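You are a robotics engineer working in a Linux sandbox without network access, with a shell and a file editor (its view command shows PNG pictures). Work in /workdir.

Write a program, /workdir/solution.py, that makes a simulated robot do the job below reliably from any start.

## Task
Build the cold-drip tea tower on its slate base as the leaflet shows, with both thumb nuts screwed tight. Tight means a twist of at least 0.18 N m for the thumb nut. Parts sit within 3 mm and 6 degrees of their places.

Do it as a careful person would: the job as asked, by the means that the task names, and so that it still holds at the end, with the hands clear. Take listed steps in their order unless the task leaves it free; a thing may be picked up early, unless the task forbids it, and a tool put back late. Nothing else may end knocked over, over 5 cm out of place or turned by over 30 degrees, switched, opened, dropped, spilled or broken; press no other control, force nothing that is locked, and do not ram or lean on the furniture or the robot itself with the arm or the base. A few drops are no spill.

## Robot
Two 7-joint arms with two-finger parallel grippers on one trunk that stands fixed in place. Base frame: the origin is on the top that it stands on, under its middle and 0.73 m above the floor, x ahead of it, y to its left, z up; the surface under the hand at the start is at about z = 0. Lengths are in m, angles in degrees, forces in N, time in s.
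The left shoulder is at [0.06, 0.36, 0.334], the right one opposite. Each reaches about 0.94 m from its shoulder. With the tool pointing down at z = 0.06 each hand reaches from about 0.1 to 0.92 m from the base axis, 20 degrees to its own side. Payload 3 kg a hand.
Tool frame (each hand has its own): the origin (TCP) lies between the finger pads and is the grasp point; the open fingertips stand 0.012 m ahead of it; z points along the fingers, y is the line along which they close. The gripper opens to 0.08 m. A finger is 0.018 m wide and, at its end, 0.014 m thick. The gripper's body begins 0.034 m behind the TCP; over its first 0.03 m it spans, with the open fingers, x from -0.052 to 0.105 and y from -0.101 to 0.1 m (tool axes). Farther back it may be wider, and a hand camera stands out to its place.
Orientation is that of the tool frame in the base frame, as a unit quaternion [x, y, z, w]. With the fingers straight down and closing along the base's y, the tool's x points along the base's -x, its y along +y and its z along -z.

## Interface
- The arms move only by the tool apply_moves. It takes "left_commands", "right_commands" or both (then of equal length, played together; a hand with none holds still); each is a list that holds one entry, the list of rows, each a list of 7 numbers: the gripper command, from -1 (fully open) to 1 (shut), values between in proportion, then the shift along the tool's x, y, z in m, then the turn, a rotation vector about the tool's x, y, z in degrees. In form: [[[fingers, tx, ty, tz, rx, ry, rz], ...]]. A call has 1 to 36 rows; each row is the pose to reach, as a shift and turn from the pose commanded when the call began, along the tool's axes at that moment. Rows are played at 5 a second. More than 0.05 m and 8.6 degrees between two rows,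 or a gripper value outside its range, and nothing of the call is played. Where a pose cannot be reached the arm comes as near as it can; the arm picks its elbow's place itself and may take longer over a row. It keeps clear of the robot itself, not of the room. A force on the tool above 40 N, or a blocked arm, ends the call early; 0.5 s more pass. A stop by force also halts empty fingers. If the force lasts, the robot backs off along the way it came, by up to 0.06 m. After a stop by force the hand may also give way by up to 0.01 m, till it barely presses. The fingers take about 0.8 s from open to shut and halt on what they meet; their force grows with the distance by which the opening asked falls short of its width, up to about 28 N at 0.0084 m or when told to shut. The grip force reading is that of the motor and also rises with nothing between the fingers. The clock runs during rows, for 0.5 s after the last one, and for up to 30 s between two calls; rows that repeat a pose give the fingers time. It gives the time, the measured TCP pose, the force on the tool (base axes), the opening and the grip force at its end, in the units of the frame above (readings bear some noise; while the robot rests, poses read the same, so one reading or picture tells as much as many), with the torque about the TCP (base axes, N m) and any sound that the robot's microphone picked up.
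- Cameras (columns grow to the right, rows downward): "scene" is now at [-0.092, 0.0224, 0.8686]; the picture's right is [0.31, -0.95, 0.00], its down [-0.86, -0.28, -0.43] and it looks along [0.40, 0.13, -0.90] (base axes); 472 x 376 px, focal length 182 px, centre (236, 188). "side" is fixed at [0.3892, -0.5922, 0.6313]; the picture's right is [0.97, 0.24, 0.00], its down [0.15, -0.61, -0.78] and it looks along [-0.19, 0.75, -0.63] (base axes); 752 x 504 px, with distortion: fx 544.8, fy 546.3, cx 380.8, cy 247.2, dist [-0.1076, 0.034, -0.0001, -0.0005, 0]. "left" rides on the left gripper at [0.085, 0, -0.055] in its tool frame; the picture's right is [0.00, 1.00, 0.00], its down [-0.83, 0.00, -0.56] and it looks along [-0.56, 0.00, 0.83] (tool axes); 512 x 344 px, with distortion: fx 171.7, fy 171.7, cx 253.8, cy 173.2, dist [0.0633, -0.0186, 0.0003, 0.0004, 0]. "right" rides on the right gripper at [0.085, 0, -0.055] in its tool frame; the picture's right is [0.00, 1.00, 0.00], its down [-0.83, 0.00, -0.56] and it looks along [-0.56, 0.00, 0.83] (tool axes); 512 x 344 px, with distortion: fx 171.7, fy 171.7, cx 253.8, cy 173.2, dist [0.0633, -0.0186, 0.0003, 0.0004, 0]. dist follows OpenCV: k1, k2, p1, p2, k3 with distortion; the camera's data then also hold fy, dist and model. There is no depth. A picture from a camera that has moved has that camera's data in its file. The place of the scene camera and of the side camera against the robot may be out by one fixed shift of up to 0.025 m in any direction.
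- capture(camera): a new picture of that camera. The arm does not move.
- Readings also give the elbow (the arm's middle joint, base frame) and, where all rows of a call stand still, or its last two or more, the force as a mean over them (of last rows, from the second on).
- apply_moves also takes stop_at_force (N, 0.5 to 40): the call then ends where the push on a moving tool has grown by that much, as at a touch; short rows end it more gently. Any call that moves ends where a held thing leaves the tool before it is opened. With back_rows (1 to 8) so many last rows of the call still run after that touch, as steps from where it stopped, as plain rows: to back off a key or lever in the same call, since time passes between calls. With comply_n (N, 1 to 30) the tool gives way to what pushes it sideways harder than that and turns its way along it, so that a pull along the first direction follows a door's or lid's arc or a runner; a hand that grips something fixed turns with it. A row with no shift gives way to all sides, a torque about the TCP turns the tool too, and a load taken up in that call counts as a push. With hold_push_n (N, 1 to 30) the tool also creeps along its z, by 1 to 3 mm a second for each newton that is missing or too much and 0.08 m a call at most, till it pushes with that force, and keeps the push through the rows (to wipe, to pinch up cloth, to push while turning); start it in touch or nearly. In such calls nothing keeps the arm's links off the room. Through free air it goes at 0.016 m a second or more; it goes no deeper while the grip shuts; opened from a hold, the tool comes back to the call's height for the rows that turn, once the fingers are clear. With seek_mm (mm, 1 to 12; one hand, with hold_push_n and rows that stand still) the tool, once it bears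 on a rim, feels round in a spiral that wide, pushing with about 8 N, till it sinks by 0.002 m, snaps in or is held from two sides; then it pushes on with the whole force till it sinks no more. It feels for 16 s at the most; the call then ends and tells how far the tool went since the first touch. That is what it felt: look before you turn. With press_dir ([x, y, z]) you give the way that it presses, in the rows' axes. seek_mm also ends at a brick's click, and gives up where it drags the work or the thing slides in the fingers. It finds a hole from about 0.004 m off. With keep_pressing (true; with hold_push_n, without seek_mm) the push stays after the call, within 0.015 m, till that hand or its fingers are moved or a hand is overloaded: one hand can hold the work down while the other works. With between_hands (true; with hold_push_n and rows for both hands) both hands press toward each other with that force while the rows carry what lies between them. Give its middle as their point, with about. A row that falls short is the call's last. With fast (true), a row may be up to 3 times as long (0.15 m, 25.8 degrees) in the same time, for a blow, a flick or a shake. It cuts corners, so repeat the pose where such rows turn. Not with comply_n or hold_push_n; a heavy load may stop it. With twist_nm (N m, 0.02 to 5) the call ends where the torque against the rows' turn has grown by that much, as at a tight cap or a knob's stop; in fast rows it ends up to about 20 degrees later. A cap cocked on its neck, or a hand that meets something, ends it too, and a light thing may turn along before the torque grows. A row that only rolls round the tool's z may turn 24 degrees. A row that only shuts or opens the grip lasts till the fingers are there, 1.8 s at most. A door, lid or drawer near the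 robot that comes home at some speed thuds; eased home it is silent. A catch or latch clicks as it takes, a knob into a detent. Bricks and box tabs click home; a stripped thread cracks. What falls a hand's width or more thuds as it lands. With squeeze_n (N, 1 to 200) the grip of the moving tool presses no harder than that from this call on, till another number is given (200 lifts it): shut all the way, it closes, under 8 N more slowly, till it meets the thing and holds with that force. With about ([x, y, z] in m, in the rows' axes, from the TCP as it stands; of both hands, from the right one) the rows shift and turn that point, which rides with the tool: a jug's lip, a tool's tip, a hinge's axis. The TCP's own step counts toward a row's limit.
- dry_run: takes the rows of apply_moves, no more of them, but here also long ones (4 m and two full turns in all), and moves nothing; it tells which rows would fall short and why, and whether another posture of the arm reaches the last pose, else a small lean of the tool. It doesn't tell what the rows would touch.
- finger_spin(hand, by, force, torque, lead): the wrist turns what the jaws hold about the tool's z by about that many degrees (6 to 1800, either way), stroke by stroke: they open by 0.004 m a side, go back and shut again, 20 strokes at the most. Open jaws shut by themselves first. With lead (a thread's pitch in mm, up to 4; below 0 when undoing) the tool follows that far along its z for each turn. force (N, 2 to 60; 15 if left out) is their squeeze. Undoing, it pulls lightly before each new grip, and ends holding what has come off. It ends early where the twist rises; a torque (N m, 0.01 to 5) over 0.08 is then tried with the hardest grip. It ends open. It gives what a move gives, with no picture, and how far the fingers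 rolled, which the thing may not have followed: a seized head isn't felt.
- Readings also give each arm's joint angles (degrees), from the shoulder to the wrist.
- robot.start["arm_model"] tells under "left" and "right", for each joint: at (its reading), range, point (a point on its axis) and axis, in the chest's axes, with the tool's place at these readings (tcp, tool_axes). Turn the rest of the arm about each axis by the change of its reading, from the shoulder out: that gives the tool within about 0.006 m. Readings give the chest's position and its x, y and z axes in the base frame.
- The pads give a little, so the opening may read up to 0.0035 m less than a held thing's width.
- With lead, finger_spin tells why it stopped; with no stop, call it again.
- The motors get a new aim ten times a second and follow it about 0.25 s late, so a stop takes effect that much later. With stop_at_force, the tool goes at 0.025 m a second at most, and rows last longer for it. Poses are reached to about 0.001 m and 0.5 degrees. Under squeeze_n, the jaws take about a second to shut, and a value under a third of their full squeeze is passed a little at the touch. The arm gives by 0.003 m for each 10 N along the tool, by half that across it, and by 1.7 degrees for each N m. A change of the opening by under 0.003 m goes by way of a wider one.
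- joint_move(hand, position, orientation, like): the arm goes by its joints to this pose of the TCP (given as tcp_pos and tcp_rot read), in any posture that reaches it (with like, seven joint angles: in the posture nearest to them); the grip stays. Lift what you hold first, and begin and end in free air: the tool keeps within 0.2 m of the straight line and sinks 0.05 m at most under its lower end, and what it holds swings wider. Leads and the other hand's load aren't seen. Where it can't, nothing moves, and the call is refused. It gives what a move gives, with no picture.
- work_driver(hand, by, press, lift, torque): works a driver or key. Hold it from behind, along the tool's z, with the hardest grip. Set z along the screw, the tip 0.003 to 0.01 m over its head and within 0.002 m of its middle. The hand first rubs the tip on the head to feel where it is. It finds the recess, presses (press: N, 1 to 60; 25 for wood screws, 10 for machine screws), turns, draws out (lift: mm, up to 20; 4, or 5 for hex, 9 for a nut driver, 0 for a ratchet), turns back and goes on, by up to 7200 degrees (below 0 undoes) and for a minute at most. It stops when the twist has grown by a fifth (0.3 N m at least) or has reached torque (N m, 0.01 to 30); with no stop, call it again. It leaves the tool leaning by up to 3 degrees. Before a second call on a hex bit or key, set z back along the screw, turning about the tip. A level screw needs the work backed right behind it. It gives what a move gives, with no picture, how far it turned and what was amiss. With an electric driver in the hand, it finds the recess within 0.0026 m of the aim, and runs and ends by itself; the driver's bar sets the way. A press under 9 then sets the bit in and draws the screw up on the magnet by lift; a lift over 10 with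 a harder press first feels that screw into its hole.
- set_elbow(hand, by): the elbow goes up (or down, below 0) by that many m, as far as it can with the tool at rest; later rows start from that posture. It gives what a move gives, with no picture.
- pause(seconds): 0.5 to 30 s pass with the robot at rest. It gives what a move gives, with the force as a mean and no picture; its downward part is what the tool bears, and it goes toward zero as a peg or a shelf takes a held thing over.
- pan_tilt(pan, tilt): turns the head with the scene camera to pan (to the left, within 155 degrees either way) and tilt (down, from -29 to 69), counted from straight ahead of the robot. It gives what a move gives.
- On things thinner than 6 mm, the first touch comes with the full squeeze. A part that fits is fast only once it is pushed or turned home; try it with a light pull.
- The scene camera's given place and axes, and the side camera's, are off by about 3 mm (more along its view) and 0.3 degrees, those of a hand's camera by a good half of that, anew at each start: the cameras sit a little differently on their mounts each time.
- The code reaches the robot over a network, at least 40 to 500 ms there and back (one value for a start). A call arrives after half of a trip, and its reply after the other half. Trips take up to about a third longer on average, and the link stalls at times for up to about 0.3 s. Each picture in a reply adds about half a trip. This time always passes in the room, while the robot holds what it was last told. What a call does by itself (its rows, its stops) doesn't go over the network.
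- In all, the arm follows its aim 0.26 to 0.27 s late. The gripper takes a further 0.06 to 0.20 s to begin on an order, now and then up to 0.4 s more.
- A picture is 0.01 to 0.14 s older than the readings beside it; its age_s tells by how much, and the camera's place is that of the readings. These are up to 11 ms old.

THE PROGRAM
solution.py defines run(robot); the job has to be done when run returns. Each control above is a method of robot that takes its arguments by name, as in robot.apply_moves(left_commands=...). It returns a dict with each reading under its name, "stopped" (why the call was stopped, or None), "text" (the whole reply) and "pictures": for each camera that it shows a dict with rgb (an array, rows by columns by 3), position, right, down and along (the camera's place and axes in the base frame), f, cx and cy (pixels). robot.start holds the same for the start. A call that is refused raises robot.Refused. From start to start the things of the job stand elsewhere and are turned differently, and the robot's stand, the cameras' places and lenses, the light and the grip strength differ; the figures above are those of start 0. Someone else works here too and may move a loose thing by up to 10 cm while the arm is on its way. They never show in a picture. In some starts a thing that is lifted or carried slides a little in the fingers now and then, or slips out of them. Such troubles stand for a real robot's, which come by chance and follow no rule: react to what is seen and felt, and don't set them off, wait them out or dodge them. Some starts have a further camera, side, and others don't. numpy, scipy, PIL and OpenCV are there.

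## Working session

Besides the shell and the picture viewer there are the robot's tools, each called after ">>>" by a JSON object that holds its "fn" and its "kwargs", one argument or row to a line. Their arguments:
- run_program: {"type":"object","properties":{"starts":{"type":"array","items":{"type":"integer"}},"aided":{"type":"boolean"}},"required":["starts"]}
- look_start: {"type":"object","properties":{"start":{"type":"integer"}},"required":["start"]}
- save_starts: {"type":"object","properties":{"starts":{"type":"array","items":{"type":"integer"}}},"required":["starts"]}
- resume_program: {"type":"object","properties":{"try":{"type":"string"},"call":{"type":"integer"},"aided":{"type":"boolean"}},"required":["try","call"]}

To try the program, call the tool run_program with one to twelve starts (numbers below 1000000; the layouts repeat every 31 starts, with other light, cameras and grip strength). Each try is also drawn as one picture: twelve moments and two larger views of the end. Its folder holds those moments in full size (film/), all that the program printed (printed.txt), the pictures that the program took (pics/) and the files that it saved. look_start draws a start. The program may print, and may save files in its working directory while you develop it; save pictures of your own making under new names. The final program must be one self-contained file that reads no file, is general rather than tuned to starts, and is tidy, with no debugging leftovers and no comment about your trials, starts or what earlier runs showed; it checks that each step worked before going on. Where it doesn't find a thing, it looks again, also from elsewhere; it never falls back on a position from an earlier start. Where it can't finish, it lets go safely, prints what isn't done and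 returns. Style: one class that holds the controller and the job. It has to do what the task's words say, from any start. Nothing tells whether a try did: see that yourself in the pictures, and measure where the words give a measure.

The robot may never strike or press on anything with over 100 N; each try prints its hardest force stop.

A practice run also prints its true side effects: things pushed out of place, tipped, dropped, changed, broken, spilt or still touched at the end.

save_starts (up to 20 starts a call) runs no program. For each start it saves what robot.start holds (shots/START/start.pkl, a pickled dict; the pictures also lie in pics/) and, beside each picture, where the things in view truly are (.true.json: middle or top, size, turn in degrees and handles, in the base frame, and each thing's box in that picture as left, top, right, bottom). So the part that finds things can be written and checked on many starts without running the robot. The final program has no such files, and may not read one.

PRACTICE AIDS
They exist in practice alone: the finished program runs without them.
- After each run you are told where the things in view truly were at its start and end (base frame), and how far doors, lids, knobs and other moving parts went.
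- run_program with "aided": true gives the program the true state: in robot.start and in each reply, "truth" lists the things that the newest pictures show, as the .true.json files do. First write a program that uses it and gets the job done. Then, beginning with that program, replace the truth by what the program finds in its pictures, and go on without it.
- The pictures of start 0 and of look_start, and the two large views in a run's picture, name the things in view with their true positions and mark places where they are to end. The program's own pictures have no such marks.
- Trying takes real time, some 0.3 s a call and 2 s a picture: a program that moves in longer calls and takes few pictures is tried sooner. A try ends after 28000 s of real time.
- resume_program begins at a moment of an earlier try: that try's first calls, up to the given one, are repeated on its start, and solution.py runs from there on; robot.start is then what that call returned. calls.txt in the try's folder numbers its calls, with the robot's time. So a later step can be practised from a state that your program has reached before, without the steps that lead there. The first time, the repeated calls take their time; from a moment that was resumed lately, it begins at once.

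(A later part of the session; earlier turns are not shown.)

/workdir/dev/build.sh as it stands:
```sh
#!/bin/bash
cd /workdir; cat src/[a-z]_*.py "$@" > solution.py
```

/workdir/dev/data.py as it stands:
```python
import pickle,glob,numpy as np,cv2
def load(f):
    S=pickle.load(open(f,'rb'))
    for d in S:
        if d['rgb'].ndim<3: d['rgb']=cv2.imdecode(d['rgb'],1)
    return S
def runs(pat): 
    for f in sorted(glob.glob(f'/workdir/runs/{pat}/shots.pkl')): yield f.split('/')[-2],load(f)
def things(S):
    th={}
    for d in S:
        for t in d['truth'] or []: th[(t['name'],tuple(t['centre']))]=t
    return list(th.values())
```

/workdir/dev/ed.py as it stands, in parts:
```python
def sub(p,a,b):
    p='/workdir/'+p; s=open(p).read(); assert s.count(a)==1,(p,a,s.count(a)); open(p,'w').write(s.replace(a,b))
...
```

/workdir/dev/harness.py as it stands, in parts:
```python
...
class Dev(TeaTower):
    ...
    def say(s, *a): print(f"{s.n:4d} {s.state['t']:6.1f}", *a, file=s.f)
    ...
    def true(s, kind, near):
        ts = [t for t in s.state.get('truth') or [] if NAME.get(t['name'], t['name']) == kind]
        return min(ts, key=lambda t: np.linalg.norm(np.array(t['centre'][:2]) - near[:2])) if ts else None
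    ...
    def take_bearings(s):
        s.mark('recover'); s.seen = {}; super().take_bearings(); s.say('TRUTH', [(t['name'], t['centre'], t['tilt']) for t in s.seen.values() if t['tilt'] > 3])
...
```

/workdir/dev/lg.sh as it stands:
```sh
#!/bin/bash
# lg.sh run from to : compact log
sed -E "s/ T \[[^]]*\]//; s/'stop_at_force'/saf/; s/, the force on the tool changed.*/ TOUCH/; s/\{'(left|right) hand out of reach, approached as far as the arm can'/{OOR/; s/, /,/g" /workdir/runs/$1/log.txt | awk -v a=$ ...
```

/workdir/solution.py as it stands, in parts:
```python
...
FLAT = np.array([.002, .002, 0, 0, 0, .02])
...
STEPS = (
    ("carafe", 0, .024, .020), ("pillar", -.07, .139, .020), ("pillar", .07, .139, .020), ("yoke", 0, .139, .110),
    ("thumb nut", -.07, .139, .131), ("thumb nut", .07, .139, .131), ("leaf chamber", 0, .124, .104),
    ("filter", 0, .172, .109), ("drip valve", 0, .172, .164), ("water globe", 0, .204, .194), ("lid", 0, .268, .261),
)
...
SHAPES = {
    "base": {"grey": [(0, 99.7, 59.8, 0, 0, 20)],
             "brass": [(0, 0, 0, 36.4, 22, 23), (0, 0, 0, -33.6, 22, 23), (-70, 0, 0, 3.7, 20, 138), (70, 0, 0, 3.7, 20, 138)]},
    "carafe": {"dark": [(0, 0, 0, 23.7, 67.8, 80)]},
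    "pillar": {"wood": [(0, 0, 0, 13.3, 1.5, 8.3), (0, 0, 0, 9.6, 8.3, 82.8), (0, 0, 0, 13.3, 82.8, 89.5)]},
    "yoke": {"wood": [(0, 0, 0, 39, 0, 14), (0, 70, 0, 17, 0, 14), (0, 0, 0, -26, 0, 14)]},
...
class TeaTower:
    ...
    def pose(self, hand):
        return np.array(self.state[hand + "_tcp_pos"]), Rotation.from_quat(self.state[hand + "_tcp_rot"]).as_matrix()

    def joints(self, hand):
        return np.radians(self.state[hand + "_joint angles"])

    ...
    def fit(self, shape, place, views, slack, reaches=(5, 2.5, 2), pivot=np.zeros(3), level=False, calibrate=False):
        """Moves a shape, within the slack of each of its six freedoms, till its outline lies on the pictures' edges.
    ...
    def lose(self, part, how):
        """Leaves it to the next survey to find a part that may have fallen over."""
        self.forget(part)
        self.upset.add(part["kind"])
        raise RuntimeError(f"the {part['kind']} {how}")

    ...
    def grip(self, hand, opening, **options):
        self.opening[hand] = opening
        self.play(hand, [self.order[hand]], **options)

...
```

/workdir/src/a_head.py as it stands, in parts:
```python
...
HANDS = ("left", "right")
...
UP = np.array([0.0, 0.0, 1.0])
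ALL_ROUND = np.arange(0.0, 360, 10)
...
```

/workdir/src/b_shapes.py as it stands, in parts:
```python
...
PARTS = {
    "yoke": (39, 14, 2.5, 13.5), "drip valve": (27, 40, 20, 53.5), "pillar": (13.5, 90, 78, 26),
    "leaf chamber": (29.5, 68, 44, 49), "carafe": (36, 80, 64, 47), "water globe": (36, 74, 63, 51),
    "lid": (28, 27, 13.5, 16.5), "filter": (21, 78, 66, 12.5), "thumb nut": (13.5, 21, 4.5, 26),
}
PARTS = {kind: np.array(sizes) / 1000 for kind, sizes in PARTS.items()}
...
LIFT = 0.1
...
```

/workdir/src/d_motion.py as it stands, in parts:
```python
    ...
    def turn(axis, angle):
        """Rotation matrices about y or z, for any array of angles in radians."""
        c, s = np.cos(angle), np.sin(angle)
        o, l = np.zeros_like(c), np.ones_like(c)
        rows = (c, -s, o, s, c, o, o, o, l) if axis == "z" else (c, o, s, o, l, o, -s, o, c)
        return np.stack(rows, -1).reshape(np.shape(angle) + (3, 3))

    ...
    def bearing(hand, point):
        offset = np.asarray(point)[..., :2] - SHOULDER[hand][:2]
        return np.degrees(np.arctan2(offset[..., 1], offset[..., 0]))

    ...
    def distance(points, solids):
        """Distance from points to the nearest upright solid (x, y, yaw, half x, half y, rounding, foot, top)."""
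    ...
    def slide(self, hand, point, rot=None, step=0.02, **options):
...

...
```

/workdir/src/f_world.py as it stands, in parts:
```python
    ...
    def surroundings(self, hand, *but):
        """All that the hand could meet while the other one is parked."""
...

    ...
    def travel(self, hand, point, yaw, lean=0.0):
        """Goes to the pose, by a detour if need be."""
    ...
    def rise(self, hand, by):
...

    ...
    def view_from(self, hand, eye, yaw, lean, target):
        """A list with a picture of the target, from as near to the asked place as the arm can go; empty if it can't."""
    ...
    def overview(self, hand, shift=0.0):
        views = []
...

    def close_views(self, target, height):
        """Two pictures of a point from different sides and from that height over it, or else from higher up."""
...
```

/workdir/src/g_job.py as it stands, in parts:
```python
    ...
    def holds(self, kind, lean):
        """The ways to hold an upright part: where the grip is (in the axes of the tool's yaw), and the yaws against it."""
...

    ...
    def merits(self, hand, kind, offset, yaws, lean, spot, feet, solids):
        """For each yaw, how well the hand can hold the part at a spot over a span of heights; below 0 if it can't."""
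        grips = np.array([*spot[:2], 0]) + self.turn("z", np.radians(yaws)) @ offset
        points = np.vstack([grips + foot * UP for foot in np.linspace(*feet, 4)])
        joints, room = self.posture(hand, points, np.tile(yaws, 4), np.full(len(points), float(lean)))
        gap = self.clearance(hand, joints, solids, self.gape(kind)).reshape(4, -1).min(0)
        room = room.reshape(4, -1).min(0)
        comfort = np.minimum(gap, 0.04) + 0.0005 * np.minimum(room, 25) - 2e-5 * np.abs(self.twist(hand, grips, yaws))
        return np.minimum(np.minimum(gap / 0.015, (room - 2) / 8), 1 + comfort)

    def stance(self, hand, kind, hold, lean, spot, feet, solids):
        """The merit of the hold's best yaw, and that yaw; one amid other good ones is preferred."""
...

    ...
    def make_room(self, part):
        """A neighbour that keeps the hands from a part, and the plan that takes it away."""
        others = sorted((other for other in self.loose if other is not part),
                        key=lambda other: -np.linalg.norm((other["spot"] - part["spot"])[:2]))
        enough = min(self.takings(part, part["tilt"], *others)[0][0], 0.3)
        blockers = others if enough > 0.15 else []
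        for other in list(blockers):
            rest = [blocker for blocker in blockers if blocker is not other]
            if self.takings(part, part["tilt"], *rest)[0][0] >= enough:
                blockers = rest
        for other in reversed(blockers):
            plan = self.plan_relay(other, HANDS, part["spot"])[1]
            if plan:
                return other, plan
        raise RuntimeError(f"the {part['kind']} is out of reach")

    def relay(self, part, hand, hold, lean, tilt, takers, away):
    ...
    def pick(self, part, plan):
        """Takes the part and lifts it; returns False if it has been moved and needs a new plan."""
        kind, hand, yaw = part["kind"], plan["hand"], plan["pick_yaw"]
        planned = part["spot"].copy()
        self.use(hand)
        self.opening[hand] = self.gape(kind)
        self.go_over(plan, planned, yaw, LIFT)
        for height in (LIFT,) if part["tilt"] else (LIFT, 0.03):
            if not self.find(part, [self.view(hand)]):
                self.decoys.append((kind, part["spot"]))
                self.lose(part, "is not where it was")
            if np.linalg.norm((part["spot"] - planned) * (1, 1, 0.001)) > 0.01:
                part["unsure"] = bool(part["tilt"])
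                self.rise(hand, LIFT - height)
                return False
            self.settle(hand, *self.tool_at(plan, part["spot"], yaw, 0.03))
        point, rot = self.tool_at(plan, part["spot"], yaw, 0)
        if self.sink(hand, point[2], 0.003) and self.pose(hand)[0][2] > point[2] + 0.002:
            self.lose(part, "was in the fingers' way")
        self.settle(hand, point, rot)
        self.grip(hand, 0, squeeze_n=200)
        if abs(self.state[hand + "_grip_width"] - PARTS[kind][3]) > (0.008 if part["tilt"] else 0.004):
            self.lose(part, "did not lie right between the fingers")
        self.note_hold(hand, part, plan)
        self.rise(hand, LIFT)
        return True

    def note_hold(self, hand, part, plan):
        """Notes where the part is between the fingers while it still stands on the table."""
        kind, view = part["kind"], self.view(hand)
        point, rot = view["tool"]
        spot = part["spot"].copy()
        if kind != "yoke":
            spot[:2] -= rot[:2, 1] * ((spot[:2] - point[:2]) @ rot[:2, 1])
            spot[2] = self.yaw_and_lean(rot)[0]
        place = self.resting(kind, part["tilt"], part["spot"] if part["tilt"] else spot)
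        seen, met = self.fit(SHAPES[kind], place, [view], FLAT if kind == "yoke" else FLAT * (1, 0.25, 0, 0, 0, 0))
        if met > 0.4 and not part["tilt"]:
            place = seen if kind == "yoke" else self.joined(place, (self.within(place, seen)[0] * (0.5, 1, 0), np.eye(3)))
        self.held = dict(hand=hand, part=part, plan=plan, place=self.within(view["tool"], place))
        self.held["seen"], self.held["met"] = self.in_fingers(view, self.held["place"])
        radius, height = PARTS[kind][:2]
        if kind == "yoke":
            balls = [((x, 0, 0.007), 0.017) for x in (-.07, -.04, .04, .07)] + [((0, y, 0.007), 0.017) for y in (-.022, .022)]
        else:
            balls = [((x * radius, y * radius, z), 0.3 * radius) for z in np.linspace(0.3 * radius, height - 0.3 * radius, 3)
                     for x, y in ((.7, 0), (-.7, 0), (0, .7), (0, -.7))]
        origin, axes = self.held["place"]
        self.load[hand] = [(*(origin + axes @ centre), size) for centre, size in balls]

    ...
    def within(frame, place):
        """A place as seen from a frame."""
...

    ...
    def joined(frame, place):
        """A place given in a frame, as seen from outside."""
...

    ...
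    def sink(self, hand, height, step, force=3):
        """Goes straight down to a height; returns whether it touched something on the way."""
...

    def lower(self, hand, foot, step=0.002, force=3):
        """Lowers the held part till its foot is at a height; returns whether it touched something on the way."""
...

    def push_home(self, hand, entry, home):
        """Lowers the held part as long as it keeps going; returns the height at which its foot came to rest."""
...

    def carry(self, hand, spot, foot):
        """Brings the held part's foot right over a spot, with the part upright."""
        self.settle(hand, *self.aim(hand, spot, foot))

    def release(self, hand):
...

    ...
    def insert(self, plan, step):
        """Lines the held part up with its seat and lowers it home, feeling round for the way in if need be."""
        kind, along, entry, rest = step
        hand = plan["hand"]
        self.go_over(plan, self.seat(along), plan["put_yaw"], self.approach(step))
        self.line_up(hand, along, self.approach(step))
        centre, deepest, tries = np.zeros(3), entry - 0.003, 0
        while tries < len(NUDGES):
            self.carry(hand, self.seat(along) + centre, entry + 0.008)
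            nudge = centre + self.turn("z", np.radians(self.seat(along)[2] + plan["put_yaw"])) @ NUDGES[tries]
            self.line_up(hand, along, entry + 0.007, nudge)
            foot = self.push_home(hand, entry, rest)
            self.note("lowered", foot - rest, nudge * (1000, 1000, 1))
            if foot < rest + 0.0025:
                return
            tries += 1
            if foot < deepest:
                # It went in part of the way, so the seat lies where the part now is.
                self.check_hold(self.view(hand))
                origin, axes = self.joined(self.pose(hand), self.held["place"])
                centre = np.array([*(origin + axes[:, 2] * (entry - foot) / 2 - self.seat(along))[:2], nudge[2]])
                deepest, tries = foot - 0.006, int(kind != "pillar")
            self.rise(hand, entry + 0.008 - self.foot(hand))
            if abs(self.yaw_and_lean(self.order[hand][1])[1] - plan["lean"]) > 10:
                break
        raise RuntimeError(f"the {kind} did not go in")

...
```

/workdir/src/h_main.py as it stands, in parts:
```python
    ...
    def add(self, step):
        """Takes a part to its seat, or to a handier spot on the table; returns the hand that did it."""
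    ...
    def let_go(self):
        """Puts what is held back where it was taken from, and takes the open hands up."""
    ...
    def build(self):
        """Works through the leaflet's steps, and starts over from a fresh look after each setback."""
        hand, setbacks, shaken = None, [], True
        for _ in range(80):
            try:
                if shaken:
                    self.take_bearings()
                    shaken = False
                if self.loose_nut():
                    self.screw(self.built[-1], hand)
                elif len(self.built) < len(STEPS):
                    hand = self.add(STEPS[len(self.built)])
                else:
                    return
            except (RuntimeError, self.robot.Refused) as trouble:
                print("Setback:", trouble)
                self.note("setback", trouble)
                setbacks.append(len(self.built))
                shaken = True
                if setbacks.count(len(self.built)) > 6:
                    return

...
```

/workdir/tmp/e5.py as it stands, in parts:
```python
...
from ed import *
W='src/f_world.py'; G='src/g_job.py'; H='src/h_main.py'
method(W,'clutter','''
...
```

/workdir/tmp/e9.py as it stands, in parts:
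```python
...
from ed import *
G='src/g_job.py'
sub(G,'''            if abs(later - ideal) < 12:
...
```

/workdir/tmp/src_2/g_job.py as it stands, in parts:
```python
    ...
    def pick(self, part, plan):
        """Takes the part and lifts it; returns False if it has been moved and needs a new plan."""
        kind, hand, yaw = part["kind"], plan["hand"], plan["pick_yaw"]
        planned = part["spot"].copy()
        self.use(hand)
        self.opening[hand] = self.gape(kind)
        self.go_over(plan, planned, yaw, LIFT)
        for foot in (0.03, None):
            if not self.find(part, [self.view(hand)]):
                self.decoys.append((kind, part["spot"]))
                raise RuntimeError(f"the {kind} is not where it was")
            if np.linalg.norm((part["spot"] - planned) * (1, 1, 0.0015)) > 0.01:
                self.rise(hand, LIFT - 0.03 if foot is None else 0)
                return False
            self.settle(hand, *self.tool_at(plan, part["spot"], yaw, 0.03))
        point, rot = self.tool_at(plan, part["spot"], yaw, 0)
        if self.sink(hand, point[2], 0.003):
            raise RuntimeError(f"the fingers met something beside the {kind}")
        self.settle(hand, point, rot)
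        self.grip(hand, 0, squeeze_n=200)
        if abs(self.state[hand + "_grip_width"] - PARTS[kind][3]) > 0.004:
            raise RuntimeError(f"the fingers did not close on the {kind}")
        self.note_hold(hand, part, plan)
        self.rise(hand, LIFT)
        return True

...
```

```bash
cd /workdir && cat dev/m_drop.py; cat dev/vis.py | head -80; ls dev tmp | head -150
```

```text
class Main(Dev):
    def main(s):
        for hand in HANDS: s.rise(hand, max(0.36 - s.pose(hand)[0][2], 0))
        s.survey()
        for hand in reversed(HANDS): s.calibrate(hand)
        rng=np.random.default_rng(int(abs(s.base[0])*1e4))
        for part in sorted(s.loose,key=lambda p:p['spot'][1]):
            if part['kind']=='yoke': continue
            try:
                for _ in range(2):
                    best=None
                    for h in HANDS:
                        S=s.surroundings(h,part)
                        for lean in (0,-15,-25):
                            hold=s.holds(part['kind'],lean)[0]
                            a=s.merits(h,part['kind'],hold[0],hold[1],lean,part['spot'],(0,LIFT),S)
                            b=s.merits(h,part['kind'],hold[0],hold[1],lean+70,part['spot'],(.11-hold[0][2],LIFT+.02),S)
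                            m=np.minimum(a,b); i=m.argmax()
                            if best is None or m[i]>best[0]+.05: best=(m[i],dict(hand=h,lean=lean,hold=hold,pick_yaw=hold[1][i],put_yaw=0,relay=None))
                    if best[0]<.3: raise RuntimeError('no room')
                    plan=best[1]; h=plan['hand']
                    if s.pick(part,plan): break
                p=s.order[h][0]; R=s.attitude(part['spot'][2]+plan['pick_yaw'],plan['lean']+70)
                s.slide(h,p,R); s.slide(h,[*p[:2],.11],R); s.release(h); s.say('DROP',part['kind'],s.state.get('heard')); s.rise(h,.1); s.view(h)
            except RuntimeError as e: s.say('SKIP',part['kind'],e); s.held=None; s.load={h:None for h in HANDS}
        for hand in HANDS: s.overview(hand)
        th={}
        for d in s.shots[-6:]:
            for t in d['truth']: th[t['name'],tuple(np.round(t['centre'],2))]=t
        for t in sorted(th.values(),key=lambda t:t['centre'][1]):
            s.say('T',t['name'],t['centre'],t['tilt'],t['yaw'],t['foot_top_z'])
            if t['tilt']>3:
                c=np.array(t['centre']); h='left' if c[1]<.1 and c[0]<.3 or c[1]>.1 and c[0]>.35 else 'right'
                for hh,off in ((.2,.04),(.2,.12)):
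                    y=s.bearing(h,c)+rng.uniform(-60,60)
                    s.view_from(h,c*(1,1,0)+s.turn('z',np.radians(y))@(-off,0,hh),y,20 if off<.1 else 0,c)
import sys,pickle,glob,types,time
sys.path[:0]=['/workdir/dev']
import numpy as np,cv2
from data import *
M=types.ModuleType('M'); exec(compile(''.join(open(f).read() for f in sorted(glob.glob('/workdir/src/[a-z]_*.py'))),'built','exec'),M.__dict__)
np.set_printoptions(precision=2,suppress=True,linewidth=200)
NAME={'slate base':'base','globe lid':'lid'}
class R: start=pickle.load(open('/workdir/shots/0/start.pkl','rb'))
def new(): return M.TeaTower(R)
def dev(T,d): return T.develop(d['cam'],d,d[d['cam']+'_pose'],d[d['cam']+'_w'])
def place(t): return np.array([*t['centre'][:2],t['foot_top_z'][0]]),M.TeaTower.turn('z',np.radians(t['yaw']))
def overlay(T,shape,pl,view,size=400,reach=2,pad=8):
    e=T.edges(shape,pl,view,reach)
    if not len(e): return np.zeros((size,size,3),np.uint8)
    px=T.project(view,pl[0]+e[:,:3]@pl[1].T); c=(px.min(0)+px.max(0))/2; sc=size/((px.max(0)-px.min(0)).max()+2*pad)
    A=np.array([[-sc,0,size/2+sc*c[0]],[0,-sc,size/2+sc*c[1]]])
    im=cv2.warpAffine((255*(view['rgb'][:,:,::-1]/255)**.7*(0.6+0.4*view['free'][...,None])).astype(np.uint8),A,(size,size),flags=cv2.INTER_CUBIC)
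    f=lambda p:tuple(np.round((A[:,:2]@p+A[:,2])*16).astype(int))
    for p,q,w in zip(px,e[:,3:5],e[:,7]):
        cv2.circle(im,f(p),20,(0,0,255),-1,cv2.LINE_AA,4)
        if w>0.3: cv2.circle(im,f(q),18,(0,255,0),-1,cv2.LINE_AA,4)
    return im
def grid(ims,cols,out='/workdir/tmp/a.png'):
    ims=list(ims)
    while len(ims)%cols: ims.append(ims[0]*0)
    cv2.imwrite(out,np.vstack([np.hstack(ims[i:i+cols]) for i in range(0,len(ims),cols)]))
dev:
aided1.py
build.sh
close.py
data.py
ed.py
fake.py
geo.py
harness.py
lg.sh
lib0.py
m_api.py
m_closeups.py
m_drop.py
m_fine.py
m_guard.py
m_guard2.py
m_guard3.py
m_ins.py
m_nut.py
m_right.py
m_right2.py
motion.py
moves.py
pr.sh
res.sh
res2.sh
sb.sh
sheet.py
ss.py
survey1.py
truth.py
tune.py
vis.py

tmp:
a.png
b.png
basefit.py
c.png
col.py
d.png
det.py
e1.py
e10.py
e2.py
e3.py
e4.py
e5.py
e6.py
e7.py
e8.py
e9.py
fall.py
fall2.py
fall3.py
fall4.py
g1.py
g2.py
g3.py
g4.py
g5.py
g6.py
gp.pkl
gp.py
gp2.py
gp3.py
guard.py
guard2.py
ins.py
kin.py
kin2.py
l1.png
lay.py
lefts.png
near.py
nut1.py
o.txt
oor.py
p1.txt
p2.txt
placed.py
plan.py
plan2.py
plan3.py
plan4.py
plan5.py
plan6.py
pr.py
rel.py
rel2.py
scenes.png
shapes.py
shots.pkl
side0.png
side1.png
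side2.png
sides.png
slides.py
src_0
src_1
src_2
src_3
state.py
sweep.py
t.py
why.py
why2.py
```

```bash
cd /workdir && grep -h "TRUTH" runs/*/log.txt | grep -v "\[\]" | cut -c1-260 | sort -u -k4 | head -60; echo; grep -H "slipped" runs/0[12]*/log.txt runs/030*/log.txt | grep SETBACK | sed 's/log.txt://' | cut -c1-120; grep -h " T " runs/*/log.txt | grep -v "F \[" | head -60
```

```text
  26  748.1 TRUTH [('carafe', [0.265, 0.202, 0.036], 90), ('pillar', [0.146, -0.15, 0.014], 90), ('filter', [0.435, -0.166, 0.014], 101), ('thumb nut', [0.554, -0.316, 0.011], 180)]
  26  610.7 TRUTH [('carafe', [0.343, 0.19, 0.036], 90), ('pillar', [0.459, 0.124, 0.014], 90), ('filter', [0.206, 0.236, 0.014], 101), ('water globe', [0.53, -0.207, 0.036], 58)]
 382 1497.1 TRUTH [('carafe', [0.343, 0.19, 0.036], 90), ('pillar', [0.459, 0.124, 0.014], 90), ('water globe', [0.53, -0.207, 0.036], 58)]
 638 2222.5 TRUTH [('carafe', [0.343, 0.19, 0.036], 90), ('pillar', [0.515, 0.126, 0.014], 90), ('water globe', [0.53, -0.207, 0.036], 58)]
 108  299.1 TRUTH [('carafe', [0.361, -0.134, 0.036], 90)]
 628 2450.3 TRUTH [('filter', [0.435, -0.166, 0.014], 101)]
 157  361.2 TRUTH [('pillar', [0.205, 0.41, 0.014], 90)]
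1422 2922.1 TRUTH [('pillar', [0.268, 0.162, 0.065], 180), ('drip valve', [0.398, -0.081, 0.02], 180)]
 803 1934.8 TRUTH [('pillar', [0.268, 0.162, 0.065], 180), ('drip valve', [0.398, -0.084, 0.02], 180)]
 997 2234.8 TRUTH [('pillar', [0.268, 0.162, 0.065], 180), ('drip valve', [0.399, -0.083, 0.02], 180)]
 332  702.5 TRUTH [('pillar', [0.335, -0.218, 0.014], 90)]
 492 1095.2 TRUTH [('pillar', [0.336, 0.038, 0.19], 4)]
 383  845.8 TRUTH [('pillar', [0.35, 0.557, 0.014], 90)]
 270  541.6 TRUTH [('pillar', [0.369, -0.226, 0.02], 82)]
 457  993.3 TRUTH [('pillar', [0.385, 0.542, 0.045], 180)]
 713 1249.0 TRUTH [('thumb nut', [0.283, 0.233, 0.014], 90)]
 674 1154.7 TRUTH [('thumb nut', [0.287, 0.183, 0.014], 90)]
 522  925.1 TRUTH [('thumb nut', [0.295, 0.184, 0.014], 90)]
 374  699.9 TRUTH [('thumb nut', [0.298, 0.186, 0.014], 90)]
 217  467.1 TRUTH [('thumb nut', [0.315, 0.192, 0.014], 90)]
 480 1088.7 TRUTH [('yoke', [0.215, 0.076, 0.154], 5)]
 308  788.7 TRUTH [('yoke', [0.313, 0.152, 0.155], 4)]
 366  632.7 TRUTH [('yoke', [0.426, 0.435, 0.11], 13)]
 562  897.5 TRUTH [('yoke', [0.427, 0.438, 0.111], 7)]

runs/021_start0/ 145  317.9 SETBACK the yoke slipped out of the fingers
runs/021_start0/ 286  735.5 SETBACK the thumb nut slipped out of the fingers
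runs/021_start1/ 189  396.7 SETBACK the yoke slipped out of the fingers
runs/021_start1/ 400 1035.7 SETBACK the leaf chamber slipped out of the fingers
runs/021_start2/ 192  398.6 SETBACK the thumb nut slipped out of the fingers
runs/021_start2/ 688 1178.7 SETBACK the thumb nut slipped out of the fingers
runs/021_start3/ 580  942.4 SETBACK the yoke slipped out of the fingers
runs/021_start3/ 643 1070.2 SETBACK the thumb nut slipped out of the fingers
runs/030_start41/  80  215.5 SETBACK the carafe slipped out of the fingers
runs/030_start41/ 686 1976.2 SETBACK the drip valve slipped out of the fingers
runs/030_start41/ 746 2143.7 SETBACK the drip valve slipped out of the fingers
runs/030_start52/ 148  343.5 SETBACK the yoke slipped out of the fingers
runs/030_start53/ 244  476.0 SETBACK the pillar slipped out of the fingers
runs/030_start53/ 360  792.1 SETBACK the pillar slipped out of the fingers
runs/030_start53/ 434  944.5 SETBACK the pillar slipped out of the fingers
runs/030_start53/ 776 1866.5 SETBACK the drip valve slipped out of the fingers
runs/030_start58/ 134  311.9 SETBACK the pillar slipped out of the fingers
runs/030_start59/  83  229.9 SETBACK the carafe slipped out of the fingers
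   9  559.4 T [0.03, 0.01, -0.04]
  12  562.0 T [-0.01, -0.02, 0.0]
  15  564.6 T [0.03, 0.02, 0.01]
  28  721.0 T [0.24, 0.0, 0.0]
  31  723.6 T [0.27, 0.04, -0.04]
  34  726.2 T [0.18, 0.01, -0.07]
  37  728.9 T [-0.11, -0.06, -0.06]
 229  559.2 T thumb nut [0.553, -0.313, 0.011] 180 -88.0 [0.0, 0.021]
 235  571.2 T globe lid [0.183, -0.278, 0.014] 0 162.0 [0.0, 0.027]
 235  571.2 T drip valve [0.316, -0.269, 0.02] 0 9.0 [0.0, 0.04]
 235  571.2 T pillar [0.146, -0.231, 0.014] 90 -99.0 [-0.005, 0.032]
 244  604.0 T filter [0.434, -0.166, 0.014] 101 151.0 [-0.022, 0.051]
 255  639.8 T water globe [0.385, -0.095, 0.036] 58 113.0 [-0.027, 0.099]
 261  651.6 T slate base [0.235, -0.042, 0.07] 0 -162.0 [0.0, 0.139]
 261  651.6 T leaflet [0.639, -0.02, 0.133] 0 -90.0 [0.0, 0.265]
 261  651.6 T thumb nut [0.441, 0.037, 0.011] 180 85.0 [0.0, 0.021]
 267  661.0 T carafe [0.265, 0.202, 0.036] 90 70.0 [-0.007, 0.079]
 273  670.8 T pillar [0.126, 0.208, 0.014] 90 -100.0 [-0.003, 0.031]
 279  679.3 T yoke [0.475, 0.208, 0.007] 0 -87.0 [0.0, 0.014]
 279  679.3 T leaf chamber [0.319, 0.352, 0.034] 0 97.0 [0.0, 0.068]
 201  458.7 T globe lid [0.225, -0.356, 0.014] 0 10.0 [0.0, 0.027]
 201  458.7 T water globe [0.531, -0.207, 0.036] 58 -97.0 [-0.017, 0.088]
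 207  467.4 T drip valve [0.246, -0.167, 0.02] 0 -176.0 [0.0, 0.04]
 207  467.4 T pillar [0.125, 0.018, 0.045] 0 172.0 [0.0, 0.09]
 207  467.4 T slate base [0.293, 0.034, 0.07] 0 -178.0 [0.0, 0.139]
 207  467.4 T thumb nut [0.447, 0.048, 0.011] 0 73.0 [0.0, 0.021]
 207  467.4 T leaflet [0.645, 0.081, 0.133] 0 -89.0 [0.0, 0.265]
 207  467.4 T pillar [0.46, 0.122, 0.014] 90 -159.0 [-0.003, 0.03]
 216  495.0 T leaf chamber [0.051, 0.136, 0.034] 0 -111.0 [0.0, 0.068]
 216  495.0 T carafe [0.342, 0.191, 0.036] 90 140.0 [-0.008, 0.08]
 225  527.8 T filter [0.212, 0.236, 0.014] 101 53.0 [-0.018, 0.047]
 232  545.3 T yoke [0.453, 0.308, 0.007] 0 -96.0 [0.0, 0.014]
 232  545.3 T thumb nut [0.216, 0.317, 0.011] 0 -77.0 [0.0, 0.021]
```

```bash
cd /workdir && cp -r src tmp/src_4 && cat > tmp/e.py <<'E'
import sys; sys.path.insert(0,'/workdir/dev')
from ed import *
g='src/g_job.py'
sub(g,"""        room = room.reshape(4, -1).min(0)
""","""        # The robot finds no way to a pose that has its wrist behind the mast.
        room = np.minimum(room, 115 - np.degrees(joints[:, 0])).reshape(4, -1).min(0)
""")
sub(g,"""                return other, plan
        raise RuntimeError""","""                return other, plan
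        self.barred.clear()
        raise RuntimeError""")
sub(g,"""        if self.sink(hand, point[2], 0.003) and self.pose(hand)[0][2] > point[2] + 0.002:
            self.lose(part, "was in the fingers' way")
""","""        if self.sink(hand, point[2], 0.003):
            if self.pose(hand)[0][2] > point[2] + 0.005:
                self.lose(part, "was in the fingers' way")
            point[2] = self.pose(hand)[0][2] + 0.001
""")
sub(g,"""        seen, met = self.fit(SHAPES[kind], place, [view], FLAT if kind == "yoke" else FLAT * (1, 0.25, 0, 0, 0, 0))
        if met > 0.4 and not part["tilt"]:
            place = seen if kind == "yoke" else self.joined(place, (self.within(place, seen)[0] * (0.5, 1, 0), np.eye(3)))
""","""        if kind == "yoke":
            # The closing fingers may have turned it.
            seen, met = self.fit(SHAPES[kind], place, [view], FLAT)
            place = seen if met > 0.4 else place
""")
sub(g,"""    def carry(self, hand, spot, foot):""",'''    def slide_on(self, hand, entry, home):
        """Starts a pillar on its rod and lets it down in a grip so light that the rod can lead it; returns its foot's height."""
        if not self.lower(hand, entry - 0.008, force=2) or self.foot(hand) > entry + 0.002:
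            self.lower(hand, entry - 0.01, force=4)
        if self.foot(hand) < entry - 0.004:
            self.lower(hand, entry - 0.025, force=8)
        foot = self.foot(hand)
        if foot > entry - 0.015:
            return foot
        self.load[hand] = self.held = None
        self.grip(hand, 0, squeeze_n=2)
        self.sink(hand, self.pose(hand)[0][2] + home - foot - 0.001, 0.004, force=6)
        return home

    def carry(self, hand, spot, foot):''')
sub(g,"""            foot = self.push_home(hand, entry, rest)
""","""            foot = (self.slide_on if kind == "pillar" else self.push_home)(hand, entry, rest)
""")
sub(g,'foot - 0.006, int(kind != "pillar")','foot - 0.006, 1')
sub('src/h_main.py','for _ in range(80):','for _ in range(120):')
sub('src/h_main.py','if setbacks.count(len(self.built)) > 6:','if setbacks.count(len(self.built)) > 9:')
E
python3 tmp/e.py
cat > dev/m_two.py <<'E'
class Main(Dev):
    def main(s):
        n = len(s.built)
        for _ in range(4):
            if len(s.built) == n: s.add(STEPS[n])
E
dev/res.sh 030_start59 193 dev/m_two.py >/dev/null; python3 -m py_compile solution.py
```

```text
(no output)
```

>>> {"fn": "resume_program", "kwargs": {
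  "try": "030_start59",
  "call": 193,
  "aided": true
}}

```text
start 59: the program ran to its end; ended at 550 s after 28 calls; force stops 0; side effects: none; picture: runs/032_start59/film.png
truly, at the start (base frame, m): slate base middle [0.322, 0.175, 0.07], turned -89.0 degrees; carafe middle [0.089, 0.535, 0.04], turned 5.0 degrees; pillar middle [0.192, 0.205, 0.045], turned 147.0 degrees; pillar middle [0.372, 0.348, 0.045], turned -179.0 degrees; yoke middle [0.473, 0.428, 0.007], turned -84.0 degrees; leaf chamber middle [0.36, 0.529, 0.034], turned -55.0 degrees; filter middle [0.129, 0.112, 0.039], turned -97.0 degrees; drip valve middle [0.462, 0.096, 0.02], turned 169.0 degrees; water globe middle [0.22, -0.004, 0.037], turned 59.0 degrees; globe lid middle [0.415, -0.045, 0.014], turned -76.0 degrees; thumb nut middle [0.437, 0.207, 0.011], turned 3.0 degrees; thumb nut middle [0.332, -0.052, 0.011], turned 14.0 degrees; leaflet middle [0.645, 0.165, 0.133], turned -89.0 degrees
truly, at the end (base frame, m): slate base middle [0.322, 0.175, 0.07], turned -89.0 degrees; carafe middle [0.323, 0.175, 0.06], turned -4.0 degrees; pillar middle [0.324, 0.104, 0.065], turned 104.0 degrees; pillar middle [0.321, 0.245, 0.065], turned 167.0 degrees; yoke middle [0.473, 0.428, 0.007], turned -84.0 degrees; leaf chamber middle [0.36, 0.529, 0.034], turned -55.0 degrees; filter middle [0.129, 0.112, 0.039], turned -97.0 degrees; drip valve middle [0.462, 0.096, 0.02], turned 169.0 degrees; water globe middle [0.22, -0.004, 0.037], turned 59.0 degrees; globe lid middle [0.415, -0.045, 0.014], turned -76.0 degrees; thumb nut middle [0.437, 0.207, 0.011], turned 3.0 degrees; thumb nut middle [0.332, -0.052, 0.011], turned 14.0 degrees; leaflet middle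 [0.645, 0.165, 0.133], turned -89.0 degrees
built 3 cpu 1
```

```bash
cd /workdir && W=200 dev/lg.sh 032_start59 12 40
cat > dev/m_drop2.py <<'E'
class Main(Dev):
    def main(s):
        s.take_bearings()
        rng = np.random.default_rng(int(abs(s.base[0]) * 1e4))
        for kind in ('drip valve', 'leaf chamber', 'lid'):
            for rep in range(4):
                part = [p for p in s.loose if p['kind'] == kind]
                if not part: break
                part = part[0]
                try:
                    for _ in range(2):
                        best = None
                        for h in HANDS:
                            S = s.surroundings(h, part)
                            for lean in (-25, -15, 0):
                                hold = s.holds(kind, lean)[0]
                                m, y = s.stance(h, kind, hold, lean, part['spot'], (0, LIFT), S)
                                if best is None or m > best[0] + .25: best = (m, dict(hand=h, lean=lean, hold=hold, pick_yaw=y, put_yaw=0, relay=None))
                        if best[0] < .3: raise RuntimeError('no room')
                        plan = best[1]; h = plan['hand']
                        if s.pick(part, plan): break
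                    S = s.surroundings(h, part)
                    spots = np.stack(np.meshgrid(np.arange(.15, .56, .02), np.arange(-.33, .55, .02), 0.0), -1).reshape(-1, 3)
                    space = s.distance(spots + .01 * UP, S); lean = float(rng.choice([70, 80, 88])); z = float(rng.choice([.09, .12, .16, .2])); go = None
                    for i in np.argsort(-space)[:60]:
                        m, y = s.stance(h, kind, (np.zeros(3), ALL_ROUND), lean, spots[i], (z, .22), S)
                        if m > .5: go = spots[i], y; break
                    if go is None: raise RuntimeError('no spot')
                    s.travel(h, go[0] + .22 * UP, go[1], lean); s.slide(h, go[0] + z * UP); s.release(h); s.grip(h, .08); s.say('DROP', kind, lean - plan['lean'], z, s.state.get('heard')); s.rise(h, .25 - z)
                    v = s.view_from(h, go[0] + (-.03, 0, .35), s.bearing(h, go[0]), 20, go[0]); t = s.true(kind, go[0])
                    if t is None: s.say('GONE'); break
                    s.say('T', t['name'], t['centre'], t['tilt'], t['yaw'], t['foot_top_z'])
                    c = np.array(t['centre']); part['spot'] = c * (1, 1, 0)
                    if t['tilt'] > 3:
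                        for hand in HANDS: s.overview(hand)
                        s.close_views(c * (1, 1, 0) + .02 * UP, .08 + PARTS[kind][1])
                        for hh, off in ((.13, .09), (.2, .12)):
                            y = s.bearing(h, c) + rng.uniform(-60, 60)
                            s.view_from(h, c * (1, 1, 0) + s.turn('z', np.radians(y)) @ (-off, 0, hh), y, 0, c)
                        break
                except RuntimeError as e:
                    s.say('SKIP', kind, e)
                    try: s.let_go()
                    except RuntimeError: pass
                    break
E
dev/build.sh dev/harness.py dev/m_drop2.py
```

```text
  13  523.8     r 7r  p [372.7,348.5,189.0] [110.0,-0.2] F [-0.4,-0.2,-0.1] w 0.026 29.0 q [64,52,3,60,-2,68,-43]  
  14  527.6     r 15r  p [320.3,246.0,255.4] [91.8,-0.0] F [-0.2,1.0,-0.2] w 0.026 29.0 q [67,23,0,98,0,59,-25]  
  14  527.6 LEG [0.3209 0.2459 0.255 ] 91.5026 0 13 None
  15  528.7     r joint_move  p [320.3,246.0,255.4] [91.8,-0.0] F [0.6,-0.5,-0.9] w 0.026 29.1 q [67,23,0,98,0,59,-25]  
  16  528.7 BASEMET 0.4891
  16  528.7 BASE [0.3234,0.1767,91.8688] err [1.4,1.7] 0.9 z [0.0,0.139] tilt 0
  16  528.7 HOLD pillar met 0.91 change [0.4,0.4,0.2] [0.2,-0.3,-0.0] err [1.0,0.2,0.0] tilt 1
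  17  530.3     r 1r  p [321.0,246.5,254.4] [91.7,0.2] F [0.2,0.7,-0.4] w 0.026 29.4 q [67,24,0,98,0,59,-25]  
  18  531.5     r 2r  p [321.7,246.9,238.4] [91.7,0.2] F [0.2,-0.4,0.0] w 0.026 29.1 q [67,25,0,99,0,57,-25]  
  19  531.5 BASEMET 0.486
  19  531.5 BASE [0.3234,0.1765,91.822] err [1.4,1.5] 0.8 z [0.0,0.139] tilt 0
  19  531.5 HOLD pillar met 0.90 change [-0.0,0.3,0.3] [0.2,-0.3,0.0] err [0.8,0.1,-0.8] tilt 1
  20  533.1     r 1r  p [321.1,246.5,237.4] [91.7,0.2] F [0.0,-0.2,-0.5] w 0.026 29.1 q [67,25,0,99,0,57,-25]  
  21  535.5     r 8r {saf: 2} p [320.2,246.7,220.8] [91.7,0.3] F [-0.1,-0.5,-0.2] w 0.026 29.6 q [67,26,0,100,-1,55,-24]  
  22  536.6     r 1r {saf: 4} p [321.7,246.3,218.9] [91.7,0.2] F [-0.2,-0.2,0.1] w 0.026 29.5 q [67,26,0,100,0,54,-25]  
  23  539.0     r 8r {saf: 8} p [321.2,246.5,204.0] [91.7,0.2] F [0.4,-0.6,0.5] w 0.0259 28.7 q [67,27,0,100,-1,53,-24]  
  24  540.6     r 1r {'squeeze_n': 2} p [321.2,246.5,203.9] [91.7,0.2] F [0.3,0.2,-0.2] w 0.0264 3.6 q [67,27,0,100,-1,53,-24]  
  25  546.2     r 24r {saf: 6} p [321.1,246.9,108.9] [91.7,0.2] F [-0.7,-0.3,3.1] w 0.0262 2.9 q [66,36,1,102,-1,43,-24]  
  25  546.2 LOWERED 0.0 [0. 0. 0.]
  26  547.4     r 1r  p [321.3,247.1,107.6] [91.7,0.2] F [-0.2,1.1,0.1] w 0.0402 0.1 q [66,36,1,102,-1,43,-24]  
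  27  549.2     r 5r  p [322.2,248.5,169.4] [91.7,0.2] F [-0.1,-0.5,0.2] w 0.0402 0.0 q [66,30,1,101,-2,49,-24]  
  28  549.2 PLACED pillar [0.2,0.0] [0.02,0.11] tilt 0 yaw 167.0 -89.0
  28  549.2 SHOWS pillar 0.8623 [ 0.6691 -0.2919 -0.934 ]
```

>>> {"fn": "run_program", "kwargs": {
  "starts": [1,2,5,9,12,14],
  "aided": true
}}

```text
start 1: the program ran to its end; ended at 524 s after 230 calls; force stops 0; side effects: none; picture: runs/033_start1/film.png
truly, at the start (base frame, m): slate base middle [0.296, 0.108, 0.07], turned 90.0 degrees; carafe middle [0.121, 0.073, 0.04], turned 7.0 degrees; pillar middle [0.328, -0.049, 0.045], turned 52.0 degrees; pillar middle [0.239, -0.243, 0.045], turned 56.0 degrees; yoke middle [0.229, 0.446, 0.007], turned -100.0 degrees; leaf chamber middle [0.413, 0.025, 0.034], turned -135.0 degrees; filter middle [0.095, 0.207, 0.039], turned 161.0 degrees; drip valve middle [0.235, -0.16, 0.02], turned -64.0 degrees; water globe middle [0.35, -0.156, 0.037], turned -148.0 degrees; globe lid middle [0.498, -0.177, 0.014], turned 94.0 degrees; thumb nut middle [0.194, 0.12, 0.011], turned 116.0 degrees; thumb nut middle [0.122, -0.18, 0.011], turned 64.0 degrees; leaflet middle [0.587, 0.11, 0.133], turned -91.0 degrees
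truly, at the end (base frame, m): slate base middle [0.296, 0.108, 0.07], turned 90.0 degrees; carafe middle [0.121, 0.073, 0.04], turned 7.0 degrees; pillar middle [0.328, -0.049, 0.045], turned 52.0 degrees; pillar middle [0.239, -0.243, 0.045], turned 56.0 degrees; yoke middle [0.229, 0.446, 0.007], turned -100.0 degrees; leaf chamber middle [0.398, -0.341, 0.03], turned -50.0 degrees; filter middle [0.095, 0.207, 0.039], turned 161.0 degrees; drip valve middle [0.442, 0.461, 0.02], turned -149.0 degrees; water globe middle [0.35, -0.156, 0.037], turned -148.0 degrees; globe lid middle [0.678, -0.222, 0.016], turned 38.0 degrees; thumb nut middle [0.194, 0.12, 0.011], turned 116.0 degrees; thumb nut middle [0.122, -0.18, 0.011], turned 64.0 degrees; leaflet middle [0.587, 0.11, 0.133], turned -91.0 degrees; clay teapot middle [0.199, -1.024, 0.03], turned -50.0 degrees
built 0 cpu 24

start 2: the program ran to its end; ended at 476 s after 200 calls; force stops 0; side effects: none; picture: runs/033_start2/film.png
truly, at the start (base frame, m): slate base middle [0.415, 0.029, 0.07], turned -95.0 degrees; carafe middle [0.197, 0.429, 0.04], turned 31.0 degrees; pillar middle [0.289, 0.376, 0.045], turned -99.0 degrees; pillar middle [0.256, 0.164, 0.045], turned -118.0 degrees; yoke middle [0.467, 0.272, 0.007], turned -87.0 degrees; leaf chamber middle [0.369, 0.349, 0.034], turned 106.0 degrees; filter middle [0.239, -0.186, 0.039], turned -93.0 degrees; drip valve middle [0.581, -0.24, 0.02], turned 98.0 degrees; water globe middle [0.269, -0.038, 0.037], turned -64.0 degrees; globe lid middle [0.254, -0.293, 0.014], turned 156.0 degrees; thumb nut middle [0.11, 0.199, 0.011], turned 121.0 degrees; thumb nut middle [0.284, 0.105, 0.011], turned 59.0 degrees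; leaflet middle [0.627, 0.123, 0.133], turned -90.0 degrees
truly, at the end (base frame, m): slate base middle [0.415, 0.029, 0.07], turned -95.0 degrees; carafe middle [0.194, 0.427, 0.04], turned 31.0 degrees; pillar middle [0.289, 0.376, 0.045], turned -99.0 degrees; pillar middle [0.256, 0.164, 0.045], turned -118.0 degrees; yoke middle [0.468, 0.272, 0.007], turned -87.0 degrees; leaf chamber middle [0.249, 0.499, 0.032], turned -31.0 degrees; filter middle [0.239, -0.186, 0.039], turned -93.0 degrees; drip valve middle [0.579, -0.33, 0.027], turned -90.0 degrees; water globe middle [0.269, -0.038, 0.037], turned -64.0 degrees; globe lid middle [0.482, 0.158, 0.014], turned 169.0 degrees; thumb nut middle [0.11, 0.199, 0.011], turned 121.0 degrees; thumb nut middle [0.284, 0.105, 0.011], turned 59.0 degrees; leaflet middle [0.627, 0.123, 0.133], turned -90.0 degrees
built 0 cpu 18

start 5: the program ran to its end; ended at 782 s after 313 calls; force stops 0; side effects: none; picture: runs/033_start5/film.png
truly, at the start (base frame, m): slate base middle [0.325, 0.18, 0.07], turned -90.0 degrees; carafe middle [0.178, 0.58, 0.04], turned -117.0 degrees; pillar middle [0.269, 0.421, 0.045], turned 95.0 degrees; pillar middle [0.321, 0.01, 0.045], turned 76.0 degrees; yoke middle [0.479, 0.167, 0.007], turned -88.0 degrees; leaf chamber middle [0.455, 0.339, 0.034], turned 23.0 degrees; filter middle [0.313, -0.113, 0.039], turned -13.0 degrees; drip valve middle [0.138, 0.0, 0.02], turned -66.0 degrees; water globe middle [0.21, 0.099, 0.037], turned 86.0 degrees; globe lid middle [0.394, -0.09, 0.014], turned 36.0 degrees; thumb nut middle [0.329, 0.433, 0.011], turned -140.0 degrees; thumb nut middle [0.472, -0.026, 0.011], turned -72.0 degrees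; leaflet middle [0.641, 0.144, 0.133], turned -90.0 degrees
truly, at the end (base frame, m): slate base middle [0.325, 0.18, 0.07], turned -90.0 degrees; carafe middle [0.178, 0.58, 0.04], turned -117.0 degrees; pillar middle [0.269, 0.421, 0.045], turned 95.0 degrees; pillar middle [0.321, 0.01, 0.045], turned 76.0 degrees; yoke middle [0.479, 0.167, 0.007], turned -88.0 degrees; leaf chamber middle [0.75, -0.574, 0.03], turned -17.0 degrees; filter middle [0.313, -0.113, 0.039], turned -13.0 degrees; drip valve middle [0.464, -0.554, 0.02], turned 52.0 degrees; water globe middle [0.21, 0.099, 0.037], turned 86.0 degrees; globe lid middle [0.649, -0.277, 0.016], turned 136.0 degrees; thumb nut middle [0.329, 0.433, 0.011], turned -140.0 degrees; thumb nut middle [0.472, -0.026, 0.011], turned -72.0 degrees; leaflet middle [0.641, 0.144, 0.133], turned -90.0 degrees
built 0 cpu 23

start 9: the program ran to its end; ended at 511 s after 214 calls; force stops 0; side effects: none; picture: runs/033_start9/film.png
truly, at the start (base frame, m): slate base middle [0.254, 0.014, 0.07], turned -110.0 degrees; carafe middle [0.264, 0.285, 0.04], turned 86.0 degrees; pillar middle [0.384, 0.121, 0.045], turned 123.0 degrees; pillar middle [0.156, -0.22, 0.045], turned -177.0 degrees; yoke middle [0.478, 0.166, 0.007], turned -90.0 degrees; leaf chamber middle [0.141, 0.191, 0.034], turned -75.0 degrees; filter middle [0.458, -0.11, 0.039], turned -139.0 degrees; drip valve middle [0.361, -0.204, 0.02], turned -38.0 degrees; water globe middle [0.456, 0.015, 0.037], turned -24.0 degrees; globe lid middle [0.314, -0.35, 0.014], turned 60.0 degrees; thumb nut middle [0.238, 0.164, 0.011], turned -21.0 degrees; thumb nut middle [0.24, -0.139, 0.011], turned -175.0 degrees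; leaflet middle [0.636, -0.022, 0.133], turned -92.0 degrees
truly, at the end (base frame, m): slate base middle [0.254, 0.014, 0.07], turned -110.0 degrees; carafe middle [0.264, 0.285, 0.04], turned 86.0 degrees; pillar middle [0.384, 0.121, 0.045], turned 123.0 degrees; pillar middle [0.156, -0.22, 0.045], turned -177.0 degrees; yoke middle [0.478, 0.166, 0.007], turned -90.0 degrees; leaf chamber middle [0.702, 0.531, 0.034], turned 15.0 degrees; filter middle [0.458, -0.11, 0.039], turned -139.0 degrees; drip valve middle [0.315, 0.436, 0.02], turned -168.0 degrees; water globe middle [0.456, 0.015, 0.037], turned -24.0 degrees; globe lid middle [0.314, -0.35, 0.014], turned 60.0 degrees; thumb nut middle [0.238, 0.164, 0.011], turned -21.0 degrees; thumb nut middle [0.24, -0.139, 0.011], turned -175.0 degrees
  return _methods._mean(a, axis=axis, dtype=dtype,
  ret = um.true_divide(
EXC error("OpenCV(4.12.0) /io/opencv/modules/imgproc/src/imgwarp.cpp:1703: error: (-215:Assertion failed) !_map1.empty() in function 'remap'\n")
built 0 cpu 22

start 12: the program ran to its end; ended at 600 s after 287 calls; force stops 0; side effects: none; picture: runs/033_start12/film.png
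truly, at the start (base frame, m): slate base middle [0.383, -0.011, 0.07], turned -178.0 degrees; carafe middle [0.122, 0.162, 0.04], turned 110.0 degrees; pillar middle [0.323, -0.166, 0.045], turned 10.0 degrees; pillar middle [0.115, -0.231, 0.045], turned -81.0 degrees; yoke middle [0.493, 0.224, 0.007], turned -92.0 degrees; leaf chamber middle [0.373, 0.295, 0.034], turned 85.0 degrees; filter middle [0.449, -0.327, 0.039], turned -83.0 degrees; drip valve middle [0.232, -0.23, 0.02], turned -25.0 degrees; water globe middle [0.41, -0.151, 0.037], turned -173.0 degrees; globe lid middle [0.341, -0.305, 0.014], turned -175.0 degrees; thumb nut middle [0.371, 0.189, 0.011], turned 160.0 degrees; thumb nut middle [0.491, -0.144, 0.011], turned -104.0 degrees; leaflet middle [0.651, 0.015, 0.133], turned -90.0 degrees
truly, at the end (base frame, m): slate base middle [0.383, -0.011, 0.07], turned -178.0 degrees; carafe middle [0.122, 0.162, 0.04], turned 110.0 degrees; pillar middle [0.323, -0.166, 0.045], turned 10.0 degrees; pillar middle [0.115, -0.231, 0.045], turned -81.0 degrees; yoke middle [0.493, 0.224, 0.007], turned -92.0 degrees; leaf chamber middle [0.198, 0.441, 0.03], turned -51.0 degrees; filter middle [0.449, -0.327, 0.039], turned -83.0 degrees; drip valve middle [0.444, 0.32, 0.02], turned 56.0 degrees; water globe middle [0.41, -0.151, 0.037], turned -173.0 degrees; globe lid middle [0.541, 0.499, 0.014], turned -77.0 degrees; thumb nut middle [0.371, 0.189, 0.011], turned 160.0 degrees; thumb nut middle [0.491, -0.144, 0.011], turned -104.0 degrees
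built 0 cpu 21

start 14: the program ran to its end; ended at 494 s after 207 calls; force stops 0; side effects: none; picture: runs/033_start14/film.png
truly, at the start (base frame, m): slate base middle [0.25, 0.099, 0.07], turned 160.0 degrees; carafe middle [0.179, 0.469, 0.04], turned -25.0 degrees; pillar middle [0.283, 0.245, 0.045], turned -87.0 degrees; pillar middle [0.137, -0.099, 0.045], turned -52.0 degrees; yoke middle [0.449, 0.264, 0.007], turned -82.0 degrees; leaf chamber middle [0.337, 0.317, 0.034], turned 64.0 degrees; filter middle [0.257, -0.184, 0.039], turned -111.0 degrees; drip valve middle [0.586, -0.163, 0.02], turned -33.0 degrees; water globe middle [0.414, -0.068, 0.037], turned -103.0 degrees; globe lid middle [0.432, -0.166, 0.014], turned -28.0 degrees; thumb nut middle [0.339, 0.227, 0.011], turned 44.0 degrees; thumb nut middle [0.359, -0.272, 0.011], turned -18.0 degrees; leaflet middle [0.643, 0.107, 0.133], turned -91.0 degrees
truly, at the end (base frame, m): slate base middle [0.25, 0.099, 0.07], turned 160.0 degrees; carafe middle [0.179, 0.469, 0.04], turned -25.0 degrees; pillar middle [0.283, 0.245, 0.045], turned -87.0 degrees; pillar middle [0.137, -0.099, 0.045], turned -52.0 degrees; yoke middle [0.449, 0.264, 0.007], turned -82.0 degrees; leaf chamber middle [0.635, -0.449, 0.032], turned -168.0 degrees; filter middle [0.257, -0.184, 0.039], turned -111.0 degrees; drip valve middle [0.473, 0.486, 0.028], turned -18.0 degrees; water globe middle [0.414, -0.068, 0.037], turned -103.0 degrees; globe lid middle [0.658, -0.268, 0.014], turned 17.0 degrees; thumb nut middle [0.339, 0.227, 0.011], turned 44.0 degrees; thumb nut middle [0.359, -0.272, 0.011], turned -18.0 degrees; leaflet middle [0.643, 0.107, 0.133], turned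 -91.0 degrees
  return _methods._mean(a, axis=axis, dtype=dtype,
  ret = um.true_divide(
EXC error("OpenCV(4.12.0) /io/opencv/modules/imgproc/src/imgwarp.cpp:1703: error: (-215:Assertion failed) !_map1.empty() in function 'remap'\n")
built 0 cpu 18
```

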